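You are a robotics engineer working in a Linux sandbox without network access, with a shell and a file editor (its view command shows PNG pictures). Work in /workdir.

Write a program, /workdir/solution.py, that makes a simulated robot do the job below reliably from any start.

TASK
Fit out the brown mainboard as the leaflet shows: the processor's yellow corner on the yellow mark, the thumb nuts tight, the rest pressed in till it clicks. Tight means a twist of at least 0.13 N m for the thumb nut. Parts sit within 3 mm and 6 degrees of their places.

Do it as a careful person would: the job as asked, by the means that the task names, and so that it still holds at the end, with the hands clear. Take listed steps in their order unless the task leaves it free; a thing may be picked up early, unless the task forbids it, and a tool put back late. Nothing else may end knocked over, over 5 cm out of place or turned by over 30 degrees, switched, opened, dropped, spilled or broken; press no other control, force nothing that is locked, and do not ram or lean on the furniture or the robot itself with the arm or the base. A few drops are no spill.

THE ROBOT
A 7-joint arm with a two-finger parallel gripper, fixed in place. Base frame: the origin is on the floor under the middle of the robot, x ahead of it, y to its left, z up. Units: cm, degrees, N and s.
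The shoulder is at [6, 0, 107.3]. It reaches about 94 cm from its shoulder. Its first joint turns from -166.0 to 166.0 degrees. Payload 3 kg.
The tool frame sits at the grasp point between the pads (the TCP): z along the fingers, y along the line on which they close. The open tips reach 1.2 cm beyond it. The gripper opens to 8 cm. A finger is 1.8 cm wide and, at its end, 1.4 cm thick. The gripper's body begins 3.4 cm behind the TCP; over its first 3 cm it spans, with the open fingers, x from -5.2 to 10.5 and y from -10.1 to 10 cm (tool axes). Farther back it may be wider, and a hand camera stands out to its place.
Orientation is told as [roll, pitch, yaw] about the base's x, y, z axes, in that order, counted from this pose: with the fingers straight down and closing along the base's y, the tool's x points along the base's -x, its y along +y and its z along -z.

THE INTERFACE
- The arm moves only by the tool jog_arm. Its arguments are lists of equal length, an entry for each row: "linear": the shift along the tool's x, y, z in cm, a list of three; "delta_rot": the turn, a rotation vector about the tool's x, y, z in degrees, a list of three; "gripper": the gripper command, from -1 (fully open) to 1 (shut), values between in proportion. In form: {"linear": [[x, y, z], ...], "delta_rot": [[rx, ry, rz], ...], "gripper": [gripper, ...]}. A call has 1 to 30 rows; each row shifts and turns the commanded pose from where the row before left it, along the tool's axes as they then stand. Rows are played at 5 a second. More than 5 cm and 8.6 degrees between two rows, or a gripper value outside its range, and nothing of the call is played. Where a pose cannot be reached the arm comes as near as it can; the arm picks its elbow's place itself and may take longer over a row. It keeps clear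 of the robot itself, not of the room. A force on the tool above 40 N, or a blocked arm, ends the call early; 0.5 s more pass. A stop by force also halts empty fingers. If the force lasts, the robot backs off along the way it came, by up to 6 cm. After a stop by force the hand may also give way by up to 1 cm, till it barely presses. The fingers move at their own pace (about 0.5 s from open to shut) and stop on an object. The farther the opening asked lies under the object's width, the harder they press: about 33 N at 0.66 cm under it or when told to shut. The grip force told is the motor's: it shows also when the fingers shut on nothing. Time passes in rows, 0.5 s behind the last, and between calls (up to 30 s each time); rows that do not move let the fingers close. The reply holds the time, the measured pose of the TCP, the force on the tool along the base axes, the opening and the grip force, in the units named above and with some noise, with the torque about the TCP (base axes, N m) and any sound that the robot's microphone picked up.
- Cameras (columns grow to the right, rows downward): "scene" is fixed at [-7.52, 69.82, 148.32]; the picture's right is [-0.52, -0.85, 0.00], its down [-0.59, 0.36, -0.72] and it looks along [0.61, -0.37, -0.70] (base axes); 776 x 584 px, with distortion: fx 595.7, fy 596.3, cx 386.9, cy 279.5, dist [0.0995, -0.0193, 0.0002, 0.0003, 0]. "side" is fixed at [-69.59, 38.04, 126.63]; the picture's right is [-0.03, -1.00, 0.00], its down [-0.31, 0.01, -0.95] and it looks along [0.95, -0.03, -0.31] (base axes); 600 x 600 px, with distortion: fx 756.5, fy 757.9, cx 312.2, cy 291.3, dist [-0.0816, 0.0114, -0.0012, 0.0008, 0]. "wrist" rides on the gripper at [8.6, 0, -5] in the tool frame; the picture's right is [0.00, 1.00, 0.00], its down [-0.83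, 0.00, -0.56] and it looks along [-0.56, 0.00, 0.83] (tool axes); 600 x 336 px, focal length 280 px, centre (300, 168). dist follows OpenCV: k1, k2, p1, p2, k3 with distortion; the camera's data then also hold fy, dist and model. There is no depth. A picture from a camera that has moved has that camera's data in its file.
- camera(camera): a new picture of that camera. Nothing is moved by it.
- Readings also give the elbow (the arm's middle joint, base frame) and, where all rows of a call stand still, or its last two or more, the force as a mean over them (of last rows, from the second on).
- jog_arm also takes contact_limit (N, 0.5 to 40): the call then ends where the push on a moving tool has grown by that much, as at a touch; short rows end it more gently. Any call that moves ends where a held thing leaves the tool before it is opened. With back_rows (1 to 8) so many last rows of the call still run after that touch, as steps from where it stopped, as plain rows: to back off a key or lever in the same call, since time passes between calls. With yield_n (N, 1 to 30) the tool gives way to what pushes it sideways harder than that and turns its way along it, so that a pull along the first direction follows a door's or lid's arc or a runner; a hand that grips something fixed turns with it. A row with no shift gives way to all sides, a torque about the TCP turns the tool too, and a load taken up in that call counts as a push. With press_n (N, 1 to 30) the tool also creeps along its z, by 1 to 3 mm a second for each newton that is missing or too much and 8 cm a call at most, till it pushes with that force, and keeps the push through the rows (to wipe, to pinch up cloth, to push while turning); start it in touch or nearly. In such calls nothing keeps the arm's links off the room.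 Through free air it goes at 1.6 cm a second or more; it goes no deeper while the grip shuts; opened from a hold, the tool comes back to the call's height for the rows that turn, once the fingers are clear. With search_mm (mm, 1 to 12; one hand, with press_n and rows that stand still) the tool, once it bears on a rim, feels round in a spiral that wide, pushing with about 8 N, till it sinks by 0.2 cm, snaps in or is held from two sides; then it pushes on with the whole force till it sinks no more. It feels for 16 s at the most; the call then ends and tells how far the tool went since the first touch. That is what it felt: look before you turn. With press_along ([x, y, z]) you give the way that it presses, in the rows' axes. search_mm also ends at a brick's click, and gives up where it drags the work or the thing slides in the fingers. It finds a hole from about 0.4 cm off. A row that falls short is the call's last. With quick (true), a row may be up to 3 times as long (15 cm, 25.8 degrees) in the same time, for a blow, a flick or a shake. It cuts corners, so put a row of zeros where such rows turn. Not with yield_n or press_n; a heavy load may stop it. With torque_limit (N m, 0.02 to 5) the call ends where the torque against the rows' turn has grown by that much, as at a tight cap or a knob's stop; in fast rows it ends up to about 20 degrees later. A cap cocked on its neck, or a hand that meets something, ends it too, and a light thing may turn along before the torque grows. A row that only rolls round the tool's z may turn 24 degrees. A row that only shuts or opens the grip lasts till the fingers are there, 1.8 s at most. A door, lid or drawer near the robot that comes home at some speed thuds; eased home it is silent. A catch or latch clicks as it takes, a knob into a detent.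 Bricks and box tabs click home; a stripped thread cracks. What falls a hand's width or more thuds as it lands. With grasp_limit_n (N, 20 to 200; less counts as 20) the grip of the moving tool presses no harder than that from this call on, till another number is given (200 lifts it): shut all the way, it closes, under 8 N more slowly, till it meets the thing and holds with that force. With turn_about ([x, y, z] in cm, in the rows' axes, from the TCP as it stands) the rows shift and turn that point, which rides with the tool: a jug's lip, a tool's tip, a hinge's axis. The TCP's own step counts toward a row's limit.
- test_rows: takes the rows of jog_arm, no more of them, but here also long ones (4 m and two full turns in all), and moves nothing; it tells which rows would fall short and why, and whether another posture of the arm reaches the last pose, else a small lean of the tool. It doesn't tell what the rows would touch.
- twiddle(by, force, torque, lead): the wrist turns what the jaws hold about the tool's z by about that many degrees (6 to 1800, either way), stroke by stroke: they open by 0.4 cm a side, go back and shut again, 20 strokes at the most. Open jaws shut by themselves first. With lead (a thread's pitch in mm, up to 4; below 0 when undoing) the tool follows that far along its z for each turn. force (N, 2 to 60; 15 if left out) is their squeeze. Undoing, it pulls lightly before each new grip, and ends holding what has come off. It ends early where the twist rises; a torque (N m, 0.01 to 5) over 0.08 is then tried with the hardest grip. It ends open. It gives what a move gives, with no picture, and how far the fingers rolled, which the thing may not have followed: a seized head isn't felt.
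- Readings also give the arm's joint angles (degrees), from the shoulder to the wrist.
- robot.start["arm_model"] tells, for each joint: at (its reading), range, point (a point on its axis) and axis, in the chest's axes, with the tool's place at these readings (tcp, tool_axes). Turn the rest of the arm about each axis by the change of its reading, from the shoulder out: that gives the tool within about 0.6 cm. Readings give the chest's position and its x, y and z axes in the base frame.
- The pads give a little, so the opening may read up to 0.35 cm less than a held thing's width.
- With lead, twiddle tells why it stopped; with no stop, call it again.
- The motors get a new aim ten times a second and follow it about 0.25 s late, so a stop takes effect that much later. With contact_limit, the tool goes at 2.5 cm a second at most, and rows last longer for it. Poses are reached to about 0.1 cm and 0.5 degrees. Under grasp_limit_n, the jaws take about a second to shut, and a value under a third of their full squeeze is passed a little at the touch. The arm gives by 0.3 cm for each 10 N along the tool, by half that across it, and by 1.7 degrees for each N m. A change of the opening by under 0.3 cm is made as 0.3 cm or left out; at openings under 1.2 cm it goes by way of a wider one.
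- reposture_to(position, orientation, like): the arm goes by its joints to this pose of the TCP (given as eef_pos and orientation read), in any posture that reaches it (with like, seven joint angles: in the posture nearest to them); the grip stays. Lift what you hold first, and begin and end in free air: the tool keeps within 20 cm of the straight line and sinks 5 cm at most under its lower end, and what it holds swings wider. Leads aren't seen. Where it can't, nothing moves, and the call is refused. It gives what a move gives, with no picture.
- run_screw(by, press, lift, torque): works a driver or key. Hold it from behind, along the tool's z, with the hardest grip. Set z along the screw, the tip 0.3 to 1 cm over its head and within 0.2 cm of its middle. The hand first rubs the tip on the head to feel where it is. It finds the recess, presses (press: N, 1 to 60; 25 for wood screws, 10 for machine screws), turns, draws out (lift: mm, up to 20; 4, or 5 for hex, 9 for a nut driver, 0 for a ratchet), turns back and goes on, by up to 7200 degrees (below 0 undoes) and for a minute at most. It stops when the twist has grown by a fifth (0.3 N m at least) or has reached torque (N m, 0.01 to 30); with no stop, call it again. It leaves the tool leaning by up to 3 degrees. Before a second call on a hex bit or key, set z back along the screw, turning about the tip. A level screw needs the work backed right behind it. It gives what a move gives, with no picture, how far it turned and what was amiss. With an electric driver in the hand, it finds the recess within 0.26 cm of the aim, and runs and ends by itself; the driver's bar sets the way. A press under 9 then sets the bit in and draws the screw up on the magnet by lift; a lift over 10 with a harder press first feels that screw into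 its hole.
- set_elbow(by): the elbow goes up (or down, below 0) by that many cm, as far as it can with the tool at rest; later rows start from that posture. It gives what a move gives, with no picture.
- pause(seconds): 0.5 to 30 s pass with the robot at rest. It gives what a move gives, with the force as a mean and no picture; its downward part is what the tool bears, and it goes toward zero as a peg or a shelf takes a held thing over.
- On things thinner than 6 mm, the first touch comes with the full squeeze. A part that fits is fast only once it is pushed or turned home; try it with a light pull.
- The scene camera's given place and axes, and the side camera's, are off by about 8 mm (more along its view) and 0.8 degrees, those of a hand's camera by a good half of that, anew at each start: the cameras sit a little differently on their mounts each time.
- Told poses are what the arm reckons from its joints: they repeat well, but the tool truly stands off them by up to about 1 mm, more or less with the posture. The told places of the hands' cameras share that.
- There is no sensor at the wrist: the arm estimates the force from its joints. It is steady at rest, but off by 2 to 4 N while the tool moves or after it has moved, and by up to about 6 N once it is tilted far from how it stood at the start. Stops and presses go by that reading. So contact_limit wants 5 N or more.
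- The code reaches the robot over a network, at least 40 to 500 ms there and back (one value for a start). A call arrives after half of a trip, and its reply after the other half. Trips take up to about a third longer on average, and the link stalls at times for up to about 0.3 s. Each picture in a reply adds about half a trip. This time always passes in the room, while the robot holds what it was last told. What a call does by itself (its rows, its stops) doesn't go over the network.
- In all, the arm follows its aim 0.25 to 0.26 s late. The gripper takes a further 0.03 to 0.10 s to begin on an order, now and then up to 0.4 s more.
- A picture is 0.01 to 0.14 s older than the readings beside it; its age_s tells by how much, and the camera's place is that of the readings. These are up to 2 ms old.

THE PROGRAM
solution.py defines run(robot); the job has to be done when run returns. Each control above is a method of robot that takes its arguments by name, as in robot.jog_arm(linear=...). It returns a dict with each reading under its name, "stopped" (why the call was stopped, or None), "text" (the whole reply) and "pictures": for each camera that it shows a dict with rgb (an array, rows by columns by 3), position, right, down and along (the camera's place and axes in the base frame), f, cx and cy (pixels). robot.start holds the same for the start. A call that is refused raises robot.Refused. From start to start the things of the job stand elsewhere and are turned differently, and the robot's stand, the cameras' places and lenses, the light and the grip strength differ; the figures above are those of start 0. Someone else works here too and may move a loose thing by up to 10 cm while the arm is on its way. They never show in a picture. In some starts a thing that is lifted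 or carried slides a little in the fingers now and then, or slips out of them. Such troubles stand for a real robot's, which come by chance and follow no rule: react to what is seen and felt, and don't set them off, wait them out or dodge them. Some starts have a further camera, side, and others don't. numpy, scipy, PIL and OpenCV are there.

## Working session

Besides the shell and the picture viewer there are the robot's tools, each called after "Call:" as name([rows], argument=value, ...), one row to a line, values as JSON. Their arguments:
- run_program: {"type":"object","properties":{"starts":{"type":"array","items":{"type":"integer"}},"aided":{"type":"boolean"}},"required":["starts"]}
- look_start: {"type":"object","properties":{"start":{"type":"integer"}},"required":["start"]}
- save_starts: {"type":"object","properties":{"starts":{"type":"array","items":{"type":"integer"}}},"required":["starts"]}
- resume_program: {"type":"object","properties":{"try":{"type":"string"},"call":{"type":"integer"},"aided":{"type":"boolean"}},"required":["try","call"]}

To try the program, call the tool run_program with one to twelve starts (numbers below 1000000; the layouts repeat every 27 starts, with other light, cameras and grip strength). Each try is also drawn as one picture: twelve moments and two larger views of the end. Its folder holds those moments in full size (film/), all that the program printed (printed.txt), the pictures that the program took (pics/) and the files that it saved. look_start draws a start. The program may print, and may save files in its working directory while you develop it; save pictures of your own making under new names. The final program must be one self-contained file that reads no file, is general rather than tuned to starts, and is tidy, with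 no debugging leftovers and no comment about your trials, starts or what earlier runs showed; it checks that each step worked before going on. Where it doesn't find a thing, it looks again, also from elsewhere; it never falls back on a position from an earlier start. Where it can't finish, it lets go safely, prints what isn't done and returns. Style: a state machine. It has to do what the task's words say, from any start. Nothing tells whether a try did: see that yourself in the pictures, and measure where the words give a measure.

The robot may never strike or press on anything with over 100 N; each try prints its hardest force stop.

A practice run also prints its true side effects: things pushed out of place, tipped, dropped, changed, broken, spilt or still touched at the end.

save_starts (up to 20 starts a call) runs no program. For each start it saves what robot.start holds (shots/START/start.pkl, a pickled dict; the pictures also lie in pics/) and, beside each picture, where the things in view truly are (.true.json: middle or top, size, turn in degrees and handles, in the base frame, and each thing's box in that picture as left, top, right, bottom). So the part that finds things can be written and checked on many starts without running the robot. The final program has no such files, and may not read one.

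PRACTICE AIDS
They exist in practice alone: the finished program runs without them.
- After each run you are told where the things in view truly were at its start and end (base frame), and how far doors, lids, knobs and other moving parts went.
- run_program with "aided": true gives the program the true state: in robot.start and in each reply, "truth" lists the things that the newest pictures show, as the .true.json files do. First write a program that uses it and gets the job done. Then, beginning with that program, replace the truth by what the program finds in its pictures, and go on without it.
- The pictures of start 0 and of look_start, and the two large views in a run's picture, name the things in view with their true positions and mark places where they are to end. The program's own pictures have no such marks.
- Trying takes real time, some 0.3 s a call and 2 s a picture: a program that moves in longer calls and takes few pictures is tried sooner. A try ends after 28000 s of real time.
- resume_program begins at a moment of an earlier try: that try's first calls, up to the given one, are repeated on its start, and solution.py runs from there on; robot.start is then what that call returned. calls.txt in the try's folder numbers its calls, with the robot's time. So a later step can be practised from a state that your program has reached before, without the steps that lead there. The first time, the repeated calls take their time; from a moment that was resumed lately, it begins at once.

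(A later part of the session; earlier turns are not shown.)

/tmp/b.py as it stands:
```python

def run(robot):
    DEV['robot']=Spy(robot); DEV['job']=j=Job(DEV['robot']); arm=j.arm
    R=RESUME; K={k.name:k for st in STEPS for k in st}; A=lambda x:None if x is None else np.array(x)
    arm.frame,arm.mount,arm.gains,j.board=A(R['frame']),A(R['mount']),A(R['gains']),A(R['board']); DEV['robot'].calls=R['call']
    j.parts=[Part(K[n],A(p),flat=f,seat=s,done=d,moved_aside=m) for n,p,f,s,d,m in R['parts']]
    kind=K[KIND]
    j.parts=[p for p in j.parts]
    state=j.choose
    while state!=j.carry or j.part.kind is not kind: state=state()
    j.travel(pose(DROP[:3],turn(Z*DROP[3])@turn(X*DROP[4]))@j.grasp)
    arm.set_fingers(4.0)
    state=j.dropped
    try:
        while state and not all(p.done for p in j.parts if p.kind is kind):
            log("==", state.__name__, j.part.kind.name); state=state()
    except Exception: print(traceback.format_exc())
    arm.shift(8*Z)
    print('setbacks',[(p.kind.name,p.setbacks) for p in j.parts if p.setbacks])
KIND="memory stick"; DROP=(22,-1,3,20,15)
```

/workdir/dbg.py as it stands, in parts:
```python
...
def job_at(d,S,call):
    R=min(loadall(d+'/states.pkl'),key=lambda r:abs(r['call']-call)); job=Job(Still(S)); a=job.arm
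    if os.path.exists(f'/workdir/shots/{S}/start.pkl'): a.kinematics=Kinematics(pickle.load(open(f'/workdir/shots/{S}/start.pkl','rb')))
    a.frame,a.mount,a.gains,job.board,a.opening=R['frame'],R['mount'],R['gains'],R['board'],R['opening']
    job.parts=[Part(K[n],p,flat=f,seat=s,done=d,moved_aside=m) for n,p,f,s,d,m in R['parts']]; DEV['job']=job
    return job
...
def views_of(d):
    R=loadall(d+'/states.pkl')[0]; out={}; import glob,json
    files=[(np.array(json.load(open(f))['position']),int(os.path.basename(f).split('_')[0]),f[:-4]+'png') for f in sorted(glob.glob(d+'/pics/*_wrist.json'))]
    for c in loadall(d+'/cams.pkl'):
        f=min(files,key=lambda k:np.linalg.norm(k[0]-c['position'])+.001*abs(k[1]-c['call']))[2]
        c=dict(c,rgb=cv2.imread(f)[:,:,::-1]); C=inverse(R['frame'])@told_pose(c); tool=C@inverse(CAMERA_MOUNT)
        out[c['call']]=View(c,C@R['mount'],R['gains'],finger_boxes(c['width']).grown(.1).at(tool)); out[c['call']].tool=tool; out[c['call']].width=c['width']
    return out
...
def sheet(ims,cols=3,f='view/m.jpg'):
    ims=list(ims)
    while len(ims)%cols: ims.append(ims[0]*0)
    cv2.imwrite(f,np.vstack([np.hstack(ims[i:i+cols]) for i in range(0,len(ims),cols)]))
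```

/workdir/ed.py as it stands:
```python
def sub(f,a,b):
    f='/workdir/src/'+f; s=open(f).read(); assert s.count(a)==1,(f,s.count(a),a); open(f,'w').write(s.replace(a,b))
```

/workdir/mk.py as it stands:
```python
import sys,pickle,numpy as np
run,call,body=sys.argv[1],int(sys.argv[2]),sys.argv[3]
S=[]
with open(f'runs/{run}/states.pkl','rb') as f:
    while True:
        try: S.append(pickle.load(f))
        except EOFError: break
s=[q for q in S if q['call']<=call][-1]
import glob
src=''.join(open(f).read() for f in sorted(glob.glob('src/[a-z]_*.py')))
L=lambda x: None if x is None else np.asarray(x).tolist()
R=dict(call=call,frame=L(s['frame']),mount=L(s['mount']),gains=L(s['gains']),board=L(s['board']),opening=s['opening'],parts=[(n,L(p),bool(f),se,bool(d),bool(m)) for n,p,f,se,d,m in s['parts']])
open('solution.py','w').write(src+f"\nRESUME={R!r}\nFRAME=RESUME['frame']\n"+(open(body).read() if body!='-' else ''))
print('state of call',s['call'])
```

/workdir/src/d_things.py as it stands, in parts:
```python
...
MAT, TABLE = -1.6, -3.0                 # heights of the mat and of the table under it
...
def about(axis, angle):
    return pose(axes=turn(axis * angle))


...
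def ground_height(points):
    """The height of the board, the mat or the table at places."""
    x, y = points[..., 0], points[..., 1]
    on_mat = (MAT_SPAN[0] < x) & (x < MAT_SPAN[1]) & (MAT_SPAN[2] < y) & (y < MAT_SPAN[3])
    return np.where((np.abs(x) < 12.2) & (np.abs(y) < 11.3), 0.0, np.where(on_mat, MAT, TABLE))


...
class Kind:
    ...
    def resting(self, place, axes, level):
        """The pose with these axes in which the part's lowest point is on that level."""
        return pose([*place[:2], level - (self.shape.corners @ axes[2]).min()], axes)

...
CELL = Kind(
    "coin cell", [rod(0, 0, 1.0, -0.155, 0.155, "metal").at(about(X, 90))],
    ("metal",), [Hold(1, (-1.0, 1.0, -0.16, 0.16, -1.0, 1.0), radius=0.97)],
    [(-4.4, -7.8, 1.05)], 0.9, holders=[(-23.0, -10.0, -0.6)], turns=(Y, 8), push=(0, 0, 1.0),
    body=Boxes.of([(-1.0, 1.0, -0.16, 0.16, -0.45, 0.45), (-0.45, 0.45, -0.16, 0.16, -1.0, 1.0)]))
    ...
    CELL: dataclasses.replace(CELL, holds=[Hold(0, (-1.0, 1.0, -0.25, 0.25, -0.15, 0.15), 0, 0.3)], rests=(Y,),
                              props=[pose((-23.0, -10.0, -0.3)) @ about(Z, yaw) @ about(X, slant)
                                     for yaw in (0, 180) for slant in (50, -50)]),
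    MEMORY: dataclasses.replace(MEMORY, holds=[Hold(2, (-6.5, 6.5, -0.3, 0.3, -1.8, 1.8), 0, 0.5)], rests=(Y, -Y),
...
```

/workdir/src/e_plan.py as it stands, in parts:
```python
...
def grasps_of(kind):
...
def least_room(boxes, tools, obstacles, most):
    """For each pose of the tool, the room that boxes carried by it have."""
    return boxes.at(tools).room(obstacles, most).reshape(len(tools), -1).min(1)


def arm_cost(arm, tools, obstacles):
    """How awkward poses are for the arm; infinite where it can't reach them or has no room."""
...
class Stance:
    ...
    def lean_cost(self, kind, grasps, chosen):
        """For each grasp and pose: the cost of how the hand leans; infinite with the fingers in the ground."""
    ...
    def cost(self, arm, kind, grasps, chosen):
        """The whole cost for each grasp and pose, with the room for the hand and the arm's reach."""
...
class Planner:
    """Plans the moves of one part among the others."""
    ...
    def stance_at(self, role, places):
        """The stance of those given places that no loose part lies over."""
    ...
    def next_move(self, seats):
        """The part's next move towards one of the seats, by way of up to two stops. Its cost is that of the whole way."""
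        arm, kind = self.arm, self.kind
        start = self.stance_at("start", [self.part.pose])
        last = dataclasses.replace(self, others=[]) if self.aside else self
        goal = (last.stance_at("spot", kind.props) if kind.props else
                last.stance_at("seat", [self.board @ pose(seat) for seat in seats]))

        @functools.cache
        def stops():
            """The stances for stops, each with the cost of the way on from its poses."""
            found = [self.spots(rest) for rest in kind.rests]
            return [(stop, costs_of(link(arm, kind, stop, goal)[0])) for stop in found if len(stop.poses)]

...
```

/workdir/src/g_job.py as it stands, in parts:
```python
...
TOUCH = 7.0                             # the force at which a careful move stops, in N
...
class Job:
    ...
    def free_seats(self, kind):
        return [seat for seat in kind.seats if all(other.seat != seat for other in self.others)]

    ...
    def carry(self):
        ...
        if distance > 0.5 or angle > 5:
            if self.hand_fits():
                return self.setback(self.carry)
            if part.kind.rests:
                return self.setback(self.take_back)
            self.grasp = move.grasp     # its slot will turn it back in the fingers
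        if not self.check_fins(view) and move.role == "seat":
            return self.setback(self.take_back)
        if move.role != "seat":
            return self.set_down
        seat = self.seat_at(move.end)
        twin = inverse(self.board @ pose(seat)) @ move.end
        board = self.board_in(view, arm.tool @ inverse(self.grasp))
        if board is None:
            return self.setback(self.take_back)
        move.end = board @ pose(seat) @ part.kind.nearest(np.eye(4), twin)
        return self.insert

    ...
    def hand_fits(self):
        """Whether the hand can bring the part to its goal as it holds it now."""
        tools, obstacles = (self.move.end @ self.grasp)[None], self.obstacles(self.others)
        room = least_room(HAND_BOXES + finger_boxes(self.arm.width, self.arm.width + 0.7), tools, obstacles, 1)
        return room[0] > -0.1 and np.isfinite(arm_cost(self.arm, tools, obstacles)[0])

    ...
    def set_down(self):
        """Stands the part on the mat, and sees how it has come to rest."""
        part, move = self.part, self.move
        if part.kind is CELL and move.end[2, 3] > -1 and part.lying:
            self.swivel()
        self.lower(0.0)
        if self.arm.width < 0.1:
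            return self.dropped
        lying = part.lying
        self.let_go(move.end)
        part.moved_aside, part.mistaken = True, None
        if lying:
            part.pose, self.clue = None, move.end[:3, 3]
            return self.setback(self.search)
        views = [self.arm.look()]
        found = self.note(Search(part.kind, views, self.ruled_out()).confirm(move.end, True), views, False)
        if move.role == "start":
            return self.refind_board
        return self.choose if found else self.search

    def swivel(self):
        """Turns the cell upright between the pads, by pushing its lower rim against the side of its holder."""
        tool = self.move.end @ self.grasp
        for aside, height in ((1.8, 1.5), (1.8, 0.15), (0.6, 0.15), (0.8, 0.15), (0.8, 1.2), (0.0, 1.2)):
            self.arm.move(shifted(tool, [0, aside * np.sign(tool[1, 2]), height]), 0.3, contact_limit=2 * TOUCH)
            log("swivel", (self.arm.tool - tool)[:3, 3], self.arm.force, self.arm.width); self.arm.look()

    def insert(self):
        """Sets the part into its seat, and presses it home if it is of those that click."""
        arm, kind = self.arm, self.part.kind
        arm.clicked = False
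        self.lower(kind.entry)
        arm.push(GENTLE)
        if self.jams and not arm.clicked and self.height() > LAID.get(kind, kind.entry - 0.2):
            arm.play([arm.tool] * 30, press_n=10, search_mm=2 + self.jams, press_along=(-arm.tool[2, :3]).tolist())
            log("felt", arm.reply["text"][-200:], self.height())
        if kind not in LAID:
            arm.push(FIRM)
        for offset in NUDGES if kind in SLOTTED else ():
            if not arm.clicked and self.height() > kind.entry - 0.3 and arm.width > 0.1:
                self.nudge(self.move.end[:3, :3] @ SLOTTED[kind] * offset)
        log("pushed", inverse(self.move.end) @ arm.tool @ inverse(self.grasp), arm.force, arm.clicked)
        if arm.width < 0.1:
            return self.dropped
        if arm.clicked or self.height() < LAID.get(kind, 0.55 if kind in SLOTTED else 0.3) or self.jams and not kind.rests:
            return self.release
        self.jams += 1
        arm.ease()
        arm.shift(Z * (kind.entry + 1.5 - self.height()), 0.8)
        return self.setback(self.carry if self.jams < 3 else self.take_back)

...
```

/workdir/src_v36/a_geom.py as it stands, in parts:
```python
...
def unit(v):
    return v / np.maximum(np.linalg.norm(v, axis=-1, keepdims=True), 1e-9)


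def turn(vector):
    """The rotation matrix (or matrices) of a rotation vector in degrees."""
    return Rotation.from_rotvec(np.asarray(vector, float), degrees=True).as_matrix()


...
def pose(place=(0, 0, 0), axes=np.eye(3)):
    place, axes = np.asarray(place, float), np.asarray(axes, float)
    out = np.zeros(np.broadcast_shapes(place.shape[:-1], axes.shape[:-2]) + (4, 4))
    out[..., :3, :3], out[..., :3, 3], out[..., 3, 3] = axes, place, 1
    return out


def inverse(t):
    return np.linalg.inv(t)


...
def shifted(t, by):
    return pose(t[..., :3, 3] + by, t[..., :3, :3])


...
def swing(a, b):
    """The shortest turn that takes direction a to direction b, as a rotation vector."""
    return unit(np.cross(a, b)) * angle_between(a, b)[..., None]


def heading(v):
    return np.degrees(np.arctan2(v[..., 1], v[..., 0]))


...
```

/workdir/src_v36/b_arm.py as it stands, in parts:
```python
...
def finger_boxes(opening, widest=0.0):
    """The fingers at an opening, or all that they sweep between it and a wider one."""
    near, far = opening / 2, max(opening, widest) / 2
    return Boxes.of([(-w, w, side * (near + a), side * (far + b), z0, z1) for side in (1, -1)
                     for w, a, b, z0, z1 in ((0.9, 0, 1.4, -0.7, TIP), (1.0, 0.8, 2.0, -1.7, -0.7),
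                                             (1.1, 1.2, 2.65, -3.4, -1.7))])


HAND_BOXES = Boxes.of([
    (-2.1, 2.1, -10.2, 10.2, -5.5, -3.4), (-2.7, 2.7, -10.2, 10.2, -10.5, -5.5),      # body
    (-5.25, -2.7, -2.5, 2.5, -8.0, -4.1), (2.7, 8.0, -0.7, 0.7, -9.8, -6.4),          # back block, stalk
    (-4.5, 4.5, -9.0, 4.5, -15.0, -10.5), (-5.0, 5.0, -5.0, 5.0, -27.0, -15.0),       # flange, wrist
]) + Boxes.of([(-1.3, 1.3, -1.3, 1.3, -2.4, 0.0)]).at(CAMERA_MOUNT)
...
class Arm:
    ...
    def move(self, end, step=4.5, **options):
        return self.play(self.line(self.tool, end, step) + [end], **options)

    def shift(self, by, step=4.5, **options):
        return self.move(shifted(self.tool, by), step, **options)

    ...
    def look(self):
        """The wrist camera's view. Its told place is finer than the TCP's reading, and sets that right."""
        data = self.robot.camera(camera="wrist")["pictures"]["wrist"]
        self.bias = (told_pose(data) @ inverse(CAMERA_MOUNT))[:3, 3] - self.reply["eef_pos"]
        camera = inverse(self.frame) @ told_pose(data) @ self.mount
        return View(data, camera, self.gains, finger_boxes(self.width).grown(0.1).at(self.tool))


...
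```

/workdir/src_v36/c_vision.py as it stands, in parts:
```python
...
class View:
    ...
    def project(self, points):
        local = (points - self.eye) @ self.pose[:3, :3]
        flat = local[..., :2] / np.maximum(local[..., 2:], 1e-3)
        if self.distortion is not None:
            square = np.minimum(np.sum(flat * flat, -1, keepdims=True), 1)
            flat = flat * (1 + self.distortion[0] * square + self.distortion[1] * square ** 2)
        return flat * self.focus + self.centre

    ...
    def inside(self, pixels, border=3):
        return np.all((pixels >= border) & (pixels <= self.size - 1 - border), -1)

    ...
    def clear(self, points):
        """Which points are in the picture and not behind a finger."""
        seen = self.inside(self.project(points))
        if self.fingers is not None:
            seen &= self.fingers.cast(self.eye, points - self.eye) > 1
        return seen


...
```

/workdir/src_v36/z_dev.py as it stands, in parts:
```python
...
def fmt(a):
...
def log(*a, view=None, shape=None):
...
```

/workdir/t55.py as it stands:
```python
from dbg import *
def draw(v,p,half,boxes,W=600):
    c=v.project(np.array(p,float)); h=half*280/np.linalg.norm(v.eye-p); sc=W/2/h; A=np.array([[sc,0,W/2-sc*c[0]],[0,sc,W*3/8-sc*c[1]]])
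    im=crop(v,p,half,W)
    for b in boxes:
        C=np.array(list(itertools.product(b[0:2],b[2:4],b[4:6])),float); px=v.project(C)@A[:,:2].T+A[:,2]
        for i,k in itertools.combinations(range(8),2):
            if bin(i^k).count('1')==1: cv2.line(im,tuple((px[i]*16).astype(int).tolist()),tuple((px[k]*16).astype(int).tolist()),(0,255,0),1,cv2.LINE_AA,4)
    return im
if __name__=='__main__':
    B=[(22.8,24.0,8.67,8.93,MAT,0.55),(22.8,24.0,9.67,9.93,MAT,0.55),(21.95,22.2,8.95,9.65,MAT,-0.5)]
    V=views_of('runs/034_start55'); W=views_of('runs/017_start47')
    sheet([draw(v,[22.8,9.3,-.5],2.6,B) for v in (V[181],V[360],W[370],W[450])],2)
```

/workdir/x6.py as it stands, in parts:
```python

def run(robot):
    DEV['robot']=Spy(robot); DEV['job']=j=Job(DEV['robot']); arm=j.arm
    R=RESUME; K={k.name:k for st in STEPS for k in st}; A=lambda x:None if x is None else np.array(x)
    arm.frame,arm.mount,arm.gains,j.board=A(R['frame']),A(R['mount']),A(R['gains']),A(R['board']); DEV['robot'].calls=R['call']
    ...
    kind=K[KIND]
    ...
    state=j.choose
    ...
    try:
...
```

```bash
cd /workdir && cat > t56.py <<'E'
from dbg import *
j=job_at('runs/034_start71',71,129); j.part=p=next(q for q in j.parts if q.kind is CELL)
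print([(q.kind.name,q.pose[:3,3].round()) for q in j.others if q.pose[0,3]<-14])
p.pose=CELL.resting([-15,-10],turn(X*90),MAT); p.flat=True
P=Planner(j.arm,p,j.others,j.board); k=P.kind; g=grasps_of(k); print(len(g.costs), j.arm.shoulder)
st=P.stance_at('start',[p.pose]); go=P.stance_at('spot',k.props); print(len(st.poses),len(go.poses))
ev=np.arange(len(g.costs))
c=ev[np.isfinite(st.lean_cost(k,g,ev)).any(1)]; a=st.cost(j.arm,k,g,c).min(1)
for i,x in zip(c,a):
    if abs(inverse(g.tools[i])[0,3])<.45: continue
    T=go.poses@g.tools[i]; ok=(np.abs(T[:,2,1])<.05)&(T[:,2,2]<-.5); T=T[ok]
    print(inverse(g.tools[i])[:3,3],'%.1f'%x,T[:,1,2],'fing',least_room(finger_boxes(2,2.6),T,go.obstacles,1),'hand',least_room(HAND_BOXES,T,go.obstacles,2),'arm',arm_cost(j.arm,T,go.obstacles))
E
OMP_NUM_THREADS=1 python t56.py
```

```text
[('blue drive', array([-35.,   9.,  -1.])), ('graphics card', array([-22.,   2.,   2.])), ('network card', array([-38.,  -8.,  -1.]))]
18220 [-19.11 -53.79  32.26]
8 32
[0.69 0.   1.15] 2.1 [-0.82 -0.42  0.82  0.42] fing [0.15 0.06 0.15 0.06] hand [-2.64 -1.73  2.    2.  ] arm [0.37 0.05  inf  inf]
[-0.69 -0.    1.15] 2.0 [-0.82 -0.42  0.82  0.42] fing [0.15 0.06 0.15 0.06] hand [-2.73 -1.78  1.49  2.  ] arm [0.05 0.37  inf  inf]
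[0.66 0.   1.14] 2.1 [-0.74 -0.54  0.74  0.54] fing [ 0.13 -0.04  0.13 -0.04] hand [-2.86 -2.67  2.    2.  ] arm [0.37 0.05  inf  inf]
[0.55 0.   1.14] inf [-0.74 -0.54  0.74  0.54] fing [ 0.05 -0.04  0.05 -0.04] hand [-2.88 -2.56  2.    2.  ] arm [0.37 0.05  inf  inf]
[-0.66 -0.    1.14] 2.1 [-0.74 -0.54  0.74  0.54] fing [ 0.13 -0.04  0.13 -0.04] hand [-2.72 -2.36  2.    2.  ] arm [0.05 0.37  inf  inf]
[-0.55 -0.    1.14] inf [-0.74 -0.54  0.74  0.54] fing [ 0.05 -0.04  0.05 -0.04] hand [-2.75 -2.36  2.    2.  ] arm [0.05 0.37  inf  inf]
[0.63 0.   1.12] 2.1 [-0.64 -0.64  0.64  0.64] fing [ 0.12 -0.13  0.12 -0.13] hand [-2.81 -3.06  2.    2.  ] arm [0.37 0.05  inf  inf]
[0.53 0.   1.12] 2.1 [-0.64 -0.64  0.64  0.64] fing [ 0.05 -0.13  0.05 -0.13] hand [-2.81 -3.02  2.    2.  ] arm [0.37 0.05  inf  inf]
[-0.53  0.    1.12] 2.1 [-0.64 -0.64  0.64  0.64] fing [-0.13  0.05 -0.13  0.05] hand [-2.7 -2.5  2.   2. ] arm [0.37 0.05  inf  inf]
[-0.63  0.    1.12] 2.1 [-0.64 -0.64  0.64  0.64] fing [-0.13  0.12 -0.13  0.12] hand [-2.66 -2.39  2.    2.  ] arm [0.37 0.05  inf  inf]
[-0.63 -0.    1.12] 2.1 [-0.64 -0.64  0.64  0.64] fing [ 0.12 -0.13  0.12 -0.13] hand [-2.39 -2.66  2.    2.  ] arm [0.05 0.37  inf  inf]
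[-0.53 -0.    1.12] 2.1 [-0.64 -0.64  0.64  0.64] fing [ 0.05 -0.13  0.05 -0.13] hand [-2.5 -2.7  2.   2. ] arm [0.05 0.37  inf  inf]
[ 0.53 -0.    1.12] 2.1 [-0.64 -0.64  0.64  0.64] fing [-0.13  0.05 -0.13  0.05] hand [-3.02 -2.81  2.    2.  ] arm [0.05 0.37  inf  inf]
[ 0.63 -0.    1.12] 2.1 [-0.64 -0.64  0.64  0.64] fing [-0.13  0.12 -0.13  0.12] hand [-3.06 -2.81  2.    2.  ] arm [0.05 0.37  inf  inf]
[-0.55  0.    1.14] inf [-0.54 -0.74  0.54  0.74] fing [-0.04  0.05 -0.04  0.05] hand [-2.36 -2.75  2.    2.  ] arm [0.37 0.05  inf  inf]
[-0.66  0.    1.14] 2.1 [-0.54 -0.74  0.54  0.74] fing [-0.04  0.13 -0.04  0.13] hand [-2.36 -2.72  2.    2.  ] arm [0.37 0.05  inf  inf]
[ 0.55 -0.    1.14] inf [-0.54 -0.74  0.54  0.74] fing [-0.04  0.05 -0.04  0.05] hand [-2.56 -2.88  2.    2.  ] arm [0.05 0.37  inf  inf]
[ 0.66 -0.    1.14] 2.1 [-0.54 -0.74  0.54  0.74] fing [-0.04  0.13 -0.04  0.13] hand [-2.67 -2.86  2.    2.  ] arm [0.05 0.37  inf  inf]
[-0.69  0.    1.15] 2.0 [-0.42 -0.82  0.42  0.82] fing [0.06 0.15 0.06 0.15] hand [-1.78 -2.73  2.    1.49] arm [0.37 0.05  inf  inf]
[ 0.69 -0.    1.15] 2.1 [-0.42 -0.82  0.42  0.82] fing [0.06 0.15 0.06 0.15] hand [-1.73 -2.64  2.    2.  ] arm [0.05 0.37  inf  inf]
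```

```bash
cd /workdir && cat > t57.py <<'E'
from t55 import *
ims=[]
for p,B in (([18,-9.5,-1],[(16.6, 19.4, -11.2, -7.8, MAT, -0.85)]),([-23,-10,-1],[(-24.45, -21.55, -10.5, -9.5, MAT, -0.65)])):
    c=[]; p=np.array(p,float)
    for d in ('runs/034_start74','runs/034_start78','runs/034_start71','runs/034_start54','runs/034_start55'):
        for k,v in views_of(d).items():
            if k>170 and v.inside(v.project(p),35) and v.clear(p[None])[0]: c.append((np.linalg.norm(v.eye-p),d,k,v))
    c.sort(key=lambda t:t[0])
    for dist,d,k,v in c[:6:2]:
        print(round(dist,1),d,k,v.eye); ims.append(draw(v,p,3,B,400))
sheet(ims)
E
OMP_NUM_THREADS=1 python t57.py
```

```text
12.9 runs/034_start54 307 [ 22.52 -12.37  10.78]
17.8 runs/034_start54 400 [ 24.15 -21.49  10.7 ]
18.2 runs/034_start78 323 [ 14.36 -20.87  12.71]
12.4 runs/034_start74 505 [-21.93 -13.95  10.74]
13.6 runs/034_start54 185 [-17.73  -9.79  11.48]
14.2 runs/034_start71 237 [-27.26 -10.04  12.5 ]
```

View /workdir/view/m.jpg

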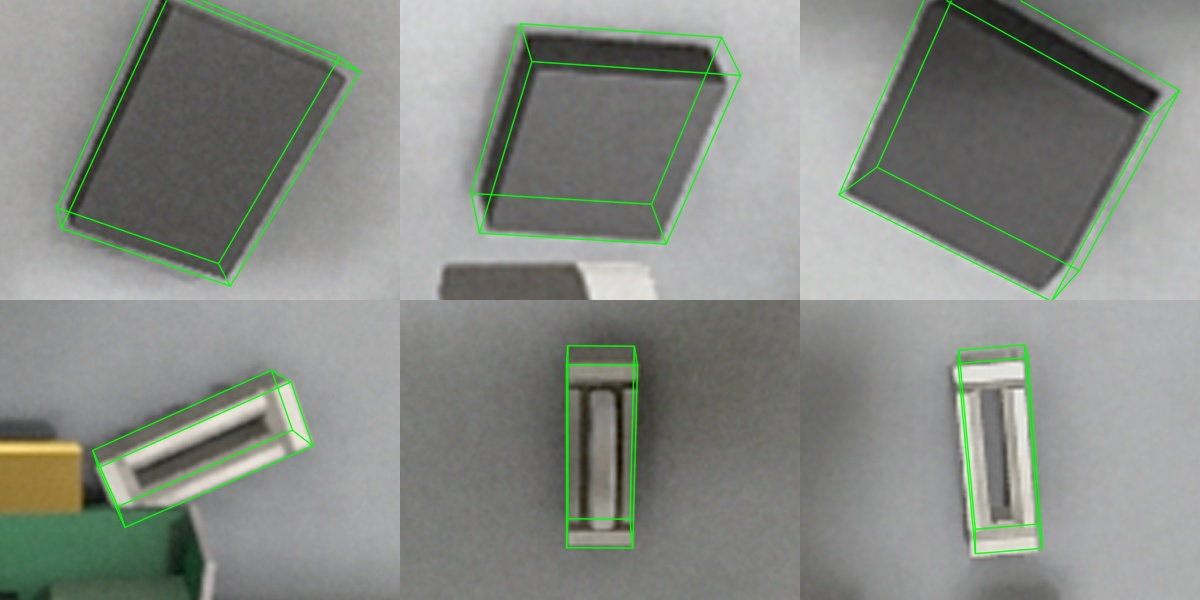

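```bash
cd /workdir && python - <<'E'
from ed import sub
import re
sub('d_things.py','''props=[pose((-23.0, -10.0, -0.3)) @ about(Z, yaw) @ about(X, slant)
                                     for yaw in (0, 180) for slant in (50, -50)]),''','''props=[pose((18.0, -9.5, -0.58), turn(Z * yaw)) @ pose(Y * out, turn(X * 35)) @ about(Z, flip)
                                     for yaw, out in ((0, 1.78), (90, 1.48), (180, 1.78), (270, 1.48)) for flip in (0, 180)]),''')
sub('d_things.py','(16.6, 19.4, -11.2, -7.8, MAT, -0.85)','(16.7, 19.3, -11.1, -7.9, MAT, -0.8)')
s=open('src/g_job.py').read()
a=s.index('    def swivel(self):'); b=s.index('    def insert(self):'); open('/tmp/swivel.txt','w').write(s[a:b])
s=s[:a]+s[b:]
s=s.replace('''        if part.kind is CELL and move.end[2, 3] > -1 and part.lying:
            self.swivel()
''','')
open('src/g_job.py','w').write(s)
E
./build.sh; cat > t51.py <<'E'
from dbg import *
import time
for d,S,call in (('034_start71',71,129),('034_start74',74,130),('034_start55',55,118)):
  j=job_at('runs/'+d,S,call); j.part=p=next(q for q in j.parts if q.kind is CELL); print(d,j.arm.shoulder,[q.kind.name for q in j.parts if q.done])
  for xy in ([-5.35,-9.7],[-18,-8],[-3,-5]):
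    p.pose=CELL.resting(xy,turn(Z*30)@turn(X*90),ground_height(np.array(xy))); p.flat=True; t=time.time()
    m=Planner(j.arm,p,j.others,j.board).next_move(j.free_seats(p.kind))
    print('  ',xy,fmt(m),None if m.end is None else inverse(m.grasp)[:3,3],round(time.time()-t),'s')
  for s in (45,55):
    for yaw,out in ((0,1.6),(90,1.3),(180,1.6),(270,1.3)):
        r=np.radians(s); p.pose=pose((18,-9.5,MAT+np.sin(r)+.155*np.cos(r)),turn(Z*yaw))@pose(Y*(out+.8/np.tan(r)-np.cos(r)+.155*np.sin(r)),turn(X*(90-s))); p.flat=False; t=time.time()
        m=Planner(j.arm,p,j.others,j.board).next_move(j.free_seats(p.kind))
        print('  lean',s,yaw,p.pose[:3,3],fmt(m),None if m.end is None else inverse(m.grasp)[:3,3],round(time.time()-t),'s')
E
OMP_NUM_THREADS=1 python t51.py
```

```text
2258 solution.py
034_start71 [-19.11 -53.79  32.26] ['processor', 'square heat sink', 'narrow heat sink']
   [-5.35, -9.7] NONE None 1 s
   [-18, -8] NONE None 2 s
   [-3, -5] NONE None 2 s
  lean 45 0 [18.   -7.7  -0.78] NONE None 0 s
  lean 45 90 [16.5  -9.5  -0.78] NONE None 0 s
  lean 45 180 [ 18.   -11.3   -0.78] NONE None 0 s
  lean 45 270 [19.5  -9.5  -0.78] NONE None 0 s
  lean 55 0 [18.   -7.79 -0.69] NONE None 1 s
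  lean 55 90 [16.59 -9.5  -0.69] NONE None 1 s
  lean 55 180 [ 18.   -11.21  -0.69] NONE None 1 s
  lean 55 270 [19.41 -9.5  -0.69] NONE None 1 s
034_start74 [-14.15 -63.74  32.25] ['processor', 'square heat sink', 'narrow heat sink']
   [-5.35, -9.7] NONE None 1 s
   [-18, -8] NONE None 2 s
   [-3, -5] NONE None 2 s
  lean 45 0 [18.   -7.7  -0.78] NONE None 0 s
  lean 45 90 [16.5  -9.5  -0.78] NONE None 0 s
  lean 45 180 [ 18.   -11.3   -0.78] NONE None 0 s
  lean 45 270 [19.5  -9.5  -0.78] NONE None 0 s
  lean 55 0 [18.   -7.79 -0.69] NONE None 1 s
  lean 55 90 [16.59 -9.5  -0.69] NONE None 1 s
  lean 55 180 [ 18.   -11.21  -0.69] NONE None 1 s
  lean 55 270 [19.41 -9.5  -0.69] NONE None 1 s
034_start55 [-14.21 -58.69  32.3 ] ['processor', 'square heat sink', 'narrow heat sink']
   [-5.35, -9.7] cost 22.2 skew (19, 0) w 2.0 at [ 0.    1.12 -0.63] lean 0 yaw -176 -> spot [ 18.  -11.3  -0.6] lean 55 yaw 0 [ 0.63 -0.    1.12] 2 s
   [-18, -8] cost 9.9 skew (0, 0) w 2.0 at [ 0.    1.12 -0.  ] lean 0 yaw 30 -> spot [ 18.  -11.3  -0.6] lean 55 yaw 0 [-0.    0.    1.12] 1 s
   [-3, -5] cost 9.4 skew (0, 0) w 2.0 at [ 0.    1.12 -0.  ] lean 0 yaw 30 -> spot [ 18.  -11.3  -0.6] lean 55 yaw 0 [-0.    0.    1.12] 0 s
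  lean 45 0 [18.   -7.7  -0.78] NONE None 0 s
  lean 45 90 [16.5  -9.5  -0.78] NONE None 0 s
  lean 45 180 [ 18.   -11.3   -0.78] NONE None 0 s
  lean 45 270 [19.5  -9.5  -0.78] NONE None 0 s
  lean 55 0 [18.   -7.79 -0.69] NONE None 1 s
  lean 55 90 [16.59 -9.5  -0.69] NONE None 1 s
  lean 55 180 [ 18.   -11.21  -0.69] NONE None 1 s
  lean 55 270 [19.41 -9.5  -0.69] NONE None 1 s
```

```bash
cd /workdir && python - <<'E'
from ed import sub
sub('d_things.py','''props=[pose((18.0, -9.5, -0.58), turn(Z * yaw)) @ pose(Y * out, turn(X * 35)) @ about(Z, flip)
                                     for yaw, out in ((0, 1.78), (90, 1.48), (180, 1.78), (270, 1.48)) for flip in (0, 180)]),''','''props=[pose((18.0, -9.5, -0.48), turn(Z * yaw)) @ pose(Y * out, turn(X * -50)) @ about(Z, flip)
                                     for yaw, out in ((0, 1.75), (90, 1.45), (180, 1.75), (270, 1.45)) for flip in (0, 180)]),''')
sub('e_plan.py','last.stance_at("spot", kind.props)','last.stance_at("prop", kind.props)')
sub('g_job.py','''        if move.role != "seat":
            return self.set_down
''','''        if move.role != "seat":
            return self.stand_up if move.role == "prop" and part.kind is CELL else self.set_down
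''')
sub('g_job.py','''    def insert(self):''','''    def stand_up(self):
        """Swivels the cell between the pads by pressing its lower rim against a block, till it hangs straight down."""
        arm, move = self.arm, self.move
        slanted = move.end @ self.grasp
        back = unit(slanted[:3, 2] * [1, 1, 0])
        place = pose(move.end[:3, 3], turn(Z * (heading(back) + 90)))
        upright = place @ pose(axes=turn(swing(slanted[:3, 2], -Z) @ place[:3, :3])) @ inverse(place) @ slanted
        for tool in (shifted(slanted, 1.2 * back + 1.5 * Z), shifted(slanted, 1.2 * back - 0.1 * Z), slanted, upright):
            arm.move(tool, 0.3, contact_limit=2 * TOUCH)
            log("swivel", inverse(tool) @ arm.tool, arm.force, arm.width); arm.look()
        self.grasp, move.role = inverse(place) @ upright, "spot"
        arm.shift(0.5 * back + Z, 0.3); arm.look()
        for yaw in (0, 180):
            move.end = pose(CELL.holders[0] + 0.2 * Z, turn(Z * yaw))
            if self.hand_fits():
                break
        return self.carry

    def insert(self):''')
E
./build.sh; sed -i '/^  for s in (45,55)/,$d' t51.py; OMP_NUM_THREADS=1 python t51.py
```

```text
2276 solution.py
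034_start71 [-19.11 -53.79  32.26] ['processor', 'square heat sink', 'narrow heat sink']
   [-5.35, -9.7] cost 18.1 skew (-19, 0) w 2.0 at [ 0.    1.12 -0.63] lean 0 yaw 11 -> prop [19.4 -9.5 -0.5] lean 40 yaw 90 [-0.63  0.    1.12] 1 s
   [-18, -8] cost 7.3 skew (0, 0) w 2.0 at [ 0.    1.12 -0.63] lean 0 yaw 75 -> prop [19.4 -9.5 -0.5] lean 40 yaw 90 [-0.63  0.    1.12] 0 s
   [-3, -5] cost 8.8 skew (0, 0) w 2.0 at [0.   1.12 0.63] lean 0 yaw 30 -> prop [18.  -7.8 -0.5] lean 40 yaw 0 [0.63 0.   1.12] 0 s
034_start74 [-14.15 -63.74  32.25] ['processor', 'square heat sink', 'narrow heat sink']
   [-5.35, -9.7] cost 16.5 skew (-19, 0) w 2.0 at [0.   1.12 0.63] lean 0 yaw 11 -> prop [16.6 -9.5 -0.5] lean 40 yaw -90 [-0.63 -0.    1.12] 1 s
   [-18, -8] cost 10.4 skew (0, 0) w 2.0 at [0.   1.12 0.63] lean 0 yaw -105 -> prop [18.  -7.8 -0.5] lean 40 yaw 0 [0.63 0.   1.12] 1 s
   [-3, -5] cost 8.5 skew (0, 0) w 2.0 at [0.   1.12 0.63] lean 0 yaw 30 -> prop [18.  -7.8 -0.5] lean 40 yaw 0 [0.63 0.   1.12] 0 s
034_start55 [-14.21 -58.69  32.3 ] ['processor', 'square heat sink', 'narrow heat sink']
   [-5.35, -9.7] cost 17.1 skew (-19, 0) w 2.0 at [0.   1.12 0.63] lean 0 yaw 11 -> prop [ 18.  -11.2  -0.5] lean 40 yaw 0 [-0.63 -0.    1.12] 1 s
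   [-18, -8] cost 6.1 skew (0, 0) w 2.0 at [ 0.    1.12 -0.63] lean 0 yaw 75 -> prop [ 18.  -11.2  -0.5] lean 40 yaw 0 [-0.63  0.    1.12] 0 s
   [-3, -5] cost 14.3 skew (14, 0) w 2.0 at [ 0.    1.12 -0.63] lean 0 yaw 179 -> prop [ 18.  -11.2  -0.5] lean 40 yaw 0 [-0.63  0.    1.12] 1 s
```

```bash
cd /workdir && python - <<'E'
from ed import sub
sub('g_job.py','''place @ pose(axes=turn(swing(slanted[:3, 2], -Z) @ place[:3, :3])) @ inverse(place) @ slanted''','''pose(place[:3, 3], turn(swing(slanted[:3, 2], -Z))) @ shifted(slanted, -place[:3, 3])''')
E
cp x6.py /tmp/b.py; echo 'KIND="coin cell"; DROP=(-17,-11,1.5,0,-20)' >> /tmp/b.py; python mk.py 034_start71 129 /tmp/b.py
```

```text
state of call 129
```

Call:
resume_program(try="034_start71", call=129)

```text
start 71: the program ran to its end; ended at 521 s after 100 calls; force stops 0; side effects: none; picture: runs/039_start71/film.png
truly, at the start (base frame, cm): processor middle [63.6, 5.0, 74.4], turned -45.0 degrees; finned cooler middle [72.8, 9.2, 75.0], turned -45.0 degrees; thumb nut middle [68.2, 1.4, 75.3], turned -2.0 degrees; thumb nut middle [56.8, 4.5, 75.3], turned -14.0 degrees; thumb nut middle [53.2, 7.9, 75.3], turned -4.0 degrees; thumb nut middle [92.1, 2.2, 75.3], turned -99.0 degrees; orange fan middle [84.2, 1.5, 74.1], turned 58.0 degrees; memory stick middle [84.7, 10.5, 75.2], turned -45.0 degrees; memory stick middle [87.5, 13.3, 75.2], turned -45.0 degrees; graphics card middle [44.2, 41.5, 76.9], turned 102.0 degrees; network card middle [25.0, 46.3, 74.1], turned -125.0 degrees; blue drive middle [39.4, 55.9, 74.0], turned -74.0 degrees; square heat sink middle [30.3, 52.0, 74.1], turned 80.0 degrees; narrow heat sink middle [35.9, 62.4, 73.1], turned -150.0 degrees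; coin cell middle [34.3, 33.6, 74.4], turned -45.0 degrees; brown mainboard middle [57.6, 24.4, 75.7], turned -45.0 degrees
truly, at the end (base frame, cm): processor middle [62.7, 22.5, 75.5], turned -45.0 degrees; finned cooler middle [72.8, 9.2, 75.0], turned -45.0 degrees; thumb nut middle [68.2, 1.4, 75.3], turned -2.0 degrees; thumb nut middle [67.5, -3.9, 75.3], turned -25.0 degrees; thumb nut middle [64.6, -1.1, 75.3], turned -21.0 degrees; thumb nut middle [92.1, 2.2, 75.3], turned -99.0 degrees; orange fan middle [84.2, 1.5, 74.1], turned 58.0 degrees; memory stick middle [84.7, 10.5, 75.2], turned -45.0 degrees; memory stick middle [87.5, 13.3, 75.2], turned -45.0 degrees; graphics card middle [44.2, 41.3, 76.9], turned 104.0 degrees; network card middle [25.0, 46.3, 74.1], turned -125.0 degrees; blue drive middle [58.1, 28.3, 75.6], turned -45.0 degrees; square heat sink middle [46.4, 25.6, 75.7], turned 135.0 degrees; narrow heat sink middle [67.0, 18.2, 76.0], turned -45.0 degrees; coin cell middle [39.9, 34.8, 74.4], turned 90.0 degrees; solid state drive middle [93.3, -12.7, 72.7], turned -47.0 degrees
Not done: coin cell, finned cooler, thumb nut, thumb nut, thumb nut, thumb nut, orange fan, memory stick, memory stick, graphics card, network card
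setbacks [('coin cell', 8)]
```

```bash
cd /workdir && cut -c1-210 runs/039_start71/log.txt | head -70
```

```text
129 t0  plan coin cell cost 6.5 skew (0, 0) w 0.3 at [ 0.79  0.   -1.47] lean 52 yaw -89 -> seat [-4.4 -7.8  1. ] lean 7 yaw -90
132 t300 #1 hover [sup 0.89 col 0.48 m 1.34 flat  at [-22.9 -10.1  -0.6] up [0. 0. 1.]] d [-0.02 -0.01 -0.  ]r[-0.  -0.  -0.7]
132 t300  hover2 [sup 0.89 col 0.48 m 1.46 flat  at [-22.9 -10.1  -0.6] up [0. 0. 1.]] d [-0.02 -0.01 -0.  ]r[-0.  -0.  -0.8]
137 t308  shut 0.24 0.32 [ 1.56 -1.41 -2.8 ] [-0.01  0.05  0.02]r[0.5 0.2 0.1]
138 t311  lifted [ 0.01  0.   -0.02]r[-0.1  0.   0. ] [ 1.27 -0.14 -2.9 ] 0.24
138 t311  travel failed True out of reach [-16.21 -11.5    0.14]r[-19.5   7.7  -1.3] [-22.45 -10.01   3.51]r[   0.2 -127.3    0.5] [-28.0, 49.4, 55.6, 139.6, 17.3, 32.0, 52.3]
140 t319  travel failed True out of reach [-16.21 -11.5    0.14]r[-19.5   7.7  -1.3] [-19.11  -6.02  28.02]r[-165.9   69.1   -0.5] [43.2, -9.1, 1.8, 135.4, -0.2, 53.6, -44.6]
141 t321  !! heard: thud
141 t321  == dropped coin cell
141 t321  == search coin cell
148 t337 #2 sight [sup 0.64 col 0.78 m 1.63 flat  at [-22.9 -10.   -0.6] up [ 0. -0.  1.]] coin cell
152 t346 #3 sight [sup 0.66 col 0.77 m 1.71 flat  at [-23.  -10.1  -0.6] up [ 0. -0.  1.]] coin cell
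152 t346  == choose coin cell
152 t346  plan coin cell cost 6.6 skew (0, 0) w 0.3 at [ 0.79  0.   -1.47] lean 52 yaw -90 -> seat [-4.4 -7.8  1. ] lean 7 yaw -90
152 t346  == approach coin cell
154 t360 #4 hover [sup 0.90 col 0.49 m 1.35 flat  at [-22.9 -10.1  -0.6] up [ 0. -0.  1.]] d [ 0.11  0.01 -0.  ]r[ 0.  0. -0.]
154 t360  hover2 [sup 0.70 col 0.78 m 1.76 flat  at [-22.9 -10.1  -0.6] up [ 0. -0.  1.]] d [ 0.12  0.01 -0.  ]r[ 0.   0.  -0.1]
154 t360  == take coin cell
158 t371  shut 0.00 0.32 [ 0.99 -0.85 -1.5 ] [0.02 0.09 0.07]r[-0.4  0.1  0.1]
159 t372  missed [0.04 0.09 0.07]r[-0.4  0.1  0.1] [ 1.13 -0.42 -1.7 ]
160 t373  == search coin cell
166 t387 #5 sight [sup 0.64 col 0.62 m 1.36 flat  at [-0.4 -7.2  0.2] up [ 0.  1. -0.]] coin cell
170 t397 #6 sight [sup 0.54 col 0.62 m 1.50 flat  at [-0.4 -7.3  0.2] up [ 0.  1. -0.]] coin cell
170 t397  == choose coin cell
170 t397  plan coin cell NONE
170 t397  plan blue drive cost 2.0 skew (0, 0) w 7.2 at [-0.   -0.36  1.18] lean 0 yaw 61 -> seat [-2.4  3.   0.6] lean 0 yaw 90
170 t397  == approach blue drive
172 t408 #7 hover [sup 0.91 col 0.71 m 2.11 flat  at [-35.2   9.3  -1. ] up [0. 0. 1.]] d [-0.1  -0.04 -0.  ]r[ 0.1 -0.1 -0. ]
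172 t408  hover2 [sup 0.91 col 0.71 m 2.23 flat  at [-35.2   9.3  -1. ] up [0. 0. 1.]] d [-0.1  -0.04 -0.  ]r[ 0.1 -0.1 -0.1]
172 t408  == take blue drive
176 t416  shut 7.10 7.22 [ 1.06 -0.63  0.2 ] [-0.02 -0.03 -0.08]r[ 0.5  0.2 -0.2]
176 t416  == lift blue drive
177 t418  lifted [-0.04  0.01 -0.02]r[-0. -0.  0.] [ 0.64 -0.21  2.1 ] 7.10
177 t418  == carry blue drive
179 t422 #8 in hand [sup 0.89 n 208 at [-2.44  2.92  2.3 ]] d [-0.06 -0.01  0.01]r[0.  0.1 0. ] 0 0.89 7.10
179 t422 #9 board [sup 0.81 n 442 at [-0.02  0.02  0.04]] d [-0.02  0.02  0.04]r[ 0. -0. -0.] 0.81 0.81
179 t422  == insert blue drive
184 t429  lowered [-0.03  0.01  0.05]r[-0.3 -0.  -0. ] [-0.84 -2.26  0.7 ] False
189 t435  pushed [-0.05 -0.   -0.08]r[-0.3 -0.  -0. ] [-0.89 -7.99 20.  ] True
189 t435  == release blue drive
193 t440  == choose blue drive
193 t440  plan coin cell NONE
193 t440  == make_room coin cell
193 t440  plan coin cell NONE
193 t440  plan coin cell NONE
193 t440  plan thumb nut cost 10.9 skew (0, 0) w 1.7 at [0.   0.05 1.65] lean 7 yaw 17 -> spot [ 23.  -13.    0.3] lean 8 yaw 0
193 t440  == approach thumb nut
195 t456 #10 hover [sup 0.90 col 0.77 m 1.74 flat  at [  8.6 -14.8   0.3] up [ 0. -0.  1.]] d [-0.02 -0.08 -0.01]r[ 0.   0.  -0.2]
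195 t456  hover2 [sup 0.90 col 0.78 m 1.86 flat  at [  8.6 -14.8   0.3] up [ 0. -0.  1.]] d [-0.02 -0.07 -0.02]r[ 0.   0.  -0.3]
195 t456  == take thumb nut
199 t462  shut 1.71 1.74 [ 0.57 -0.28  1.2 ] [-0.01  0.01  0.03]r[ 0.2 -0.  -0.1]
199 t462  == lift thumb nut
200 t465  lifted [ 0.03  0.02 -0.07]r[-0.  0.  0.] [-0.14 -1.41 -0.9 ] 1.71
200 t465  == carry thumb nut
202 t468 #11 in hand [sup 0.91 n 36 at [ 22.95 -13.     1.73]] d [-0.02  0.02 -0.01]r[ 0. -0. -0.] 0 0.91 1.71
202 t468  == set_down thumb nut
207 t475  lowered [-0.01 -0.05 -0.04]r[-0.   0.2  0. ] [-0.21 -2.62  4.3 ] True
210 t477  == choose thumb nut
210 t477  plan coin cell NONE
210 t477  == make_room coin cell
210 t477  plan coin cell NONE
210 t477  plan thumb nut cost 10.9 skew (0, 0) w 1.7 at [0.   0.05 1.65] lean 7 yaw 11 -> spot [ 27.  -13.    0.3] lean 8 yaw 0
210 t477  == approach thumb nut
212 t489 #12 hover [sup 0.91 col 0.78 m 1.76 flat  at [ 13.5 -14.7   0.3] up [-0.  0.  1.]] d [ 0.01 -0.03 -0.  ]r[ 0. -0. -0.]
212 t489  hover2 [sup 0.91 col 0.78 m 1.88 flat  at [ 13.5 -14.7   0.3] up [-0.  0.  1.]] d [ 0.01 -0.03 -0.  ]r[ 0. -0. -0.]
212 t489  == take thumb nut
216 t496  shut 1.71 1.74 [-0.99  0.14  2.3 ] [ 0.06 -0.05 -0.02]r[-0.1 -0.3  0. ]
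216 t496  == lift thumb nut
217 t499  lifted [-0.08  0.02 -0.09]r[ 0.  0. -0.] [ 0.56  0.14 -1.7 ] 1.71
217 t499  == carry thumb nut
```

```bash
cd /workdir && sed -i 's|    j.travel(pose(DROP.*|    arm.shift(np.array(DROP[:3],float)); arm.move(pose(arm.tool[:3,3],turn(X*DROP[3])@arm.tool[:3,:3]))|' x6.py && cp x6.py /tmp/b.py; echo 'KIND="coin cell"; DROP=(5,-1,-0.5,-15)' >> /tmp/b.py; python mk.py 034_start71 129 /tmp/b.py
```

```text
state of call 129
```

Call:
resume_program(try="034_start71", call=129)

```text
start 71: the program ran to its end; ended at 838 s after 298 calls; force stops 31, the hardest at 40 N; side effects: none; picture: runs/040_start71/film.png
truly, at the start (base frame, cm): processor middle [63.6, 5.0, 74.4], turned -45.0 degrees; finned cooler middle [72.8, 9.2, 75.0], turned -45.0 degrees; thumb nut middle [68.2, 1.4, 75.3], turned -2.0 degrees; thumb nut middle [56.8, 4.5, 75.3], turned -14.0 degrees; thumb nut middle [53.2, 7.9, 75.3], turned -4.0 degrees; thumb nut middle [92.1, 2.2, 75.3], turned -99.0 degrees; orange fan middle [84.2, 1.5, 74.1], turned 58.0 degrees; memory stick middle [84.7, 10.5, 75.2], turned -45.0 degrees; memory stick middle [87.5, 13.3, 75.2], turned -45.0 degrees; graphics card middle [44.2, 41.5, 76.9], turned 102.0 degrees; network card middle [25.0, 46.3, 74.1], turned -125.0 degrees; blue drive middle [39.4, 55.9, 74.0], turned -74.0 degrees; square heat sink middle [30.3, 52.0, 74.1], turned 80.0 degrees; narrow heat sink middle [35.9, 62.4, 73.1], turned -150.0 degrees; coin cell middle [34.3, 33.6, 74.4], turned -45.0 degrees; brown mainboard middle [57.6, 24.4, 75.7], turned -45.0 degrees
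truly, at the end (base frame, cm): processor middle [62.5, 22.3, 75.5], turned -44.0 degrees; finned cooler middle [72.8, 9.2, 75.0], turned -45.0 degrees; thumb nut middle [68.3, 1.4, 75.3], turned -2.0 degrees; thumb nut middle [56.9, 4.6, 75.3], turned -14.0 degrees; thumb nut middle [53.3, 8.0, 75.3], turned -4.0 degrees; thumb nut middle [92.2, 2.3, 75.3], turned -99.0 degrees; orange fan middle [84.3, 1.6, 74.1], turned 57.0 degrees; memory stick middle [84.7, 10.5, 75.2], turned -45.0 degrees; memory stick middle [87.5, 13.3, 75.2], turned -45.0 degrees; graphics card middle [44.5, 40.4, 76.9], turned 121.0 degrees; network card middle [25.1, 46.3, 74.1], turned -125.0 degrees; blue drive middle [39.4, 55.8, 74.0], turned -75.0 degrees; square heat sink middle [46.0, 25.1, 75.7], turned 136.0 degrees; narrow heat sink middle [66.8, 18.1, 76.0], turned -44.0 degrees; coin cell middle [48.7, 21.7, 75.9], turned -44.0 degrees; brown mainboard middle [57.4, 24.1, 75.7], turned -44.0 degrees
Not done: coin cell, blue drive, finned cooler, thumb nut, thumb nut, thumb nut, thumb nut, orange fan, memory stick, memory stick, graphics card, network card
setbacks [('coin cell', 8)]
```

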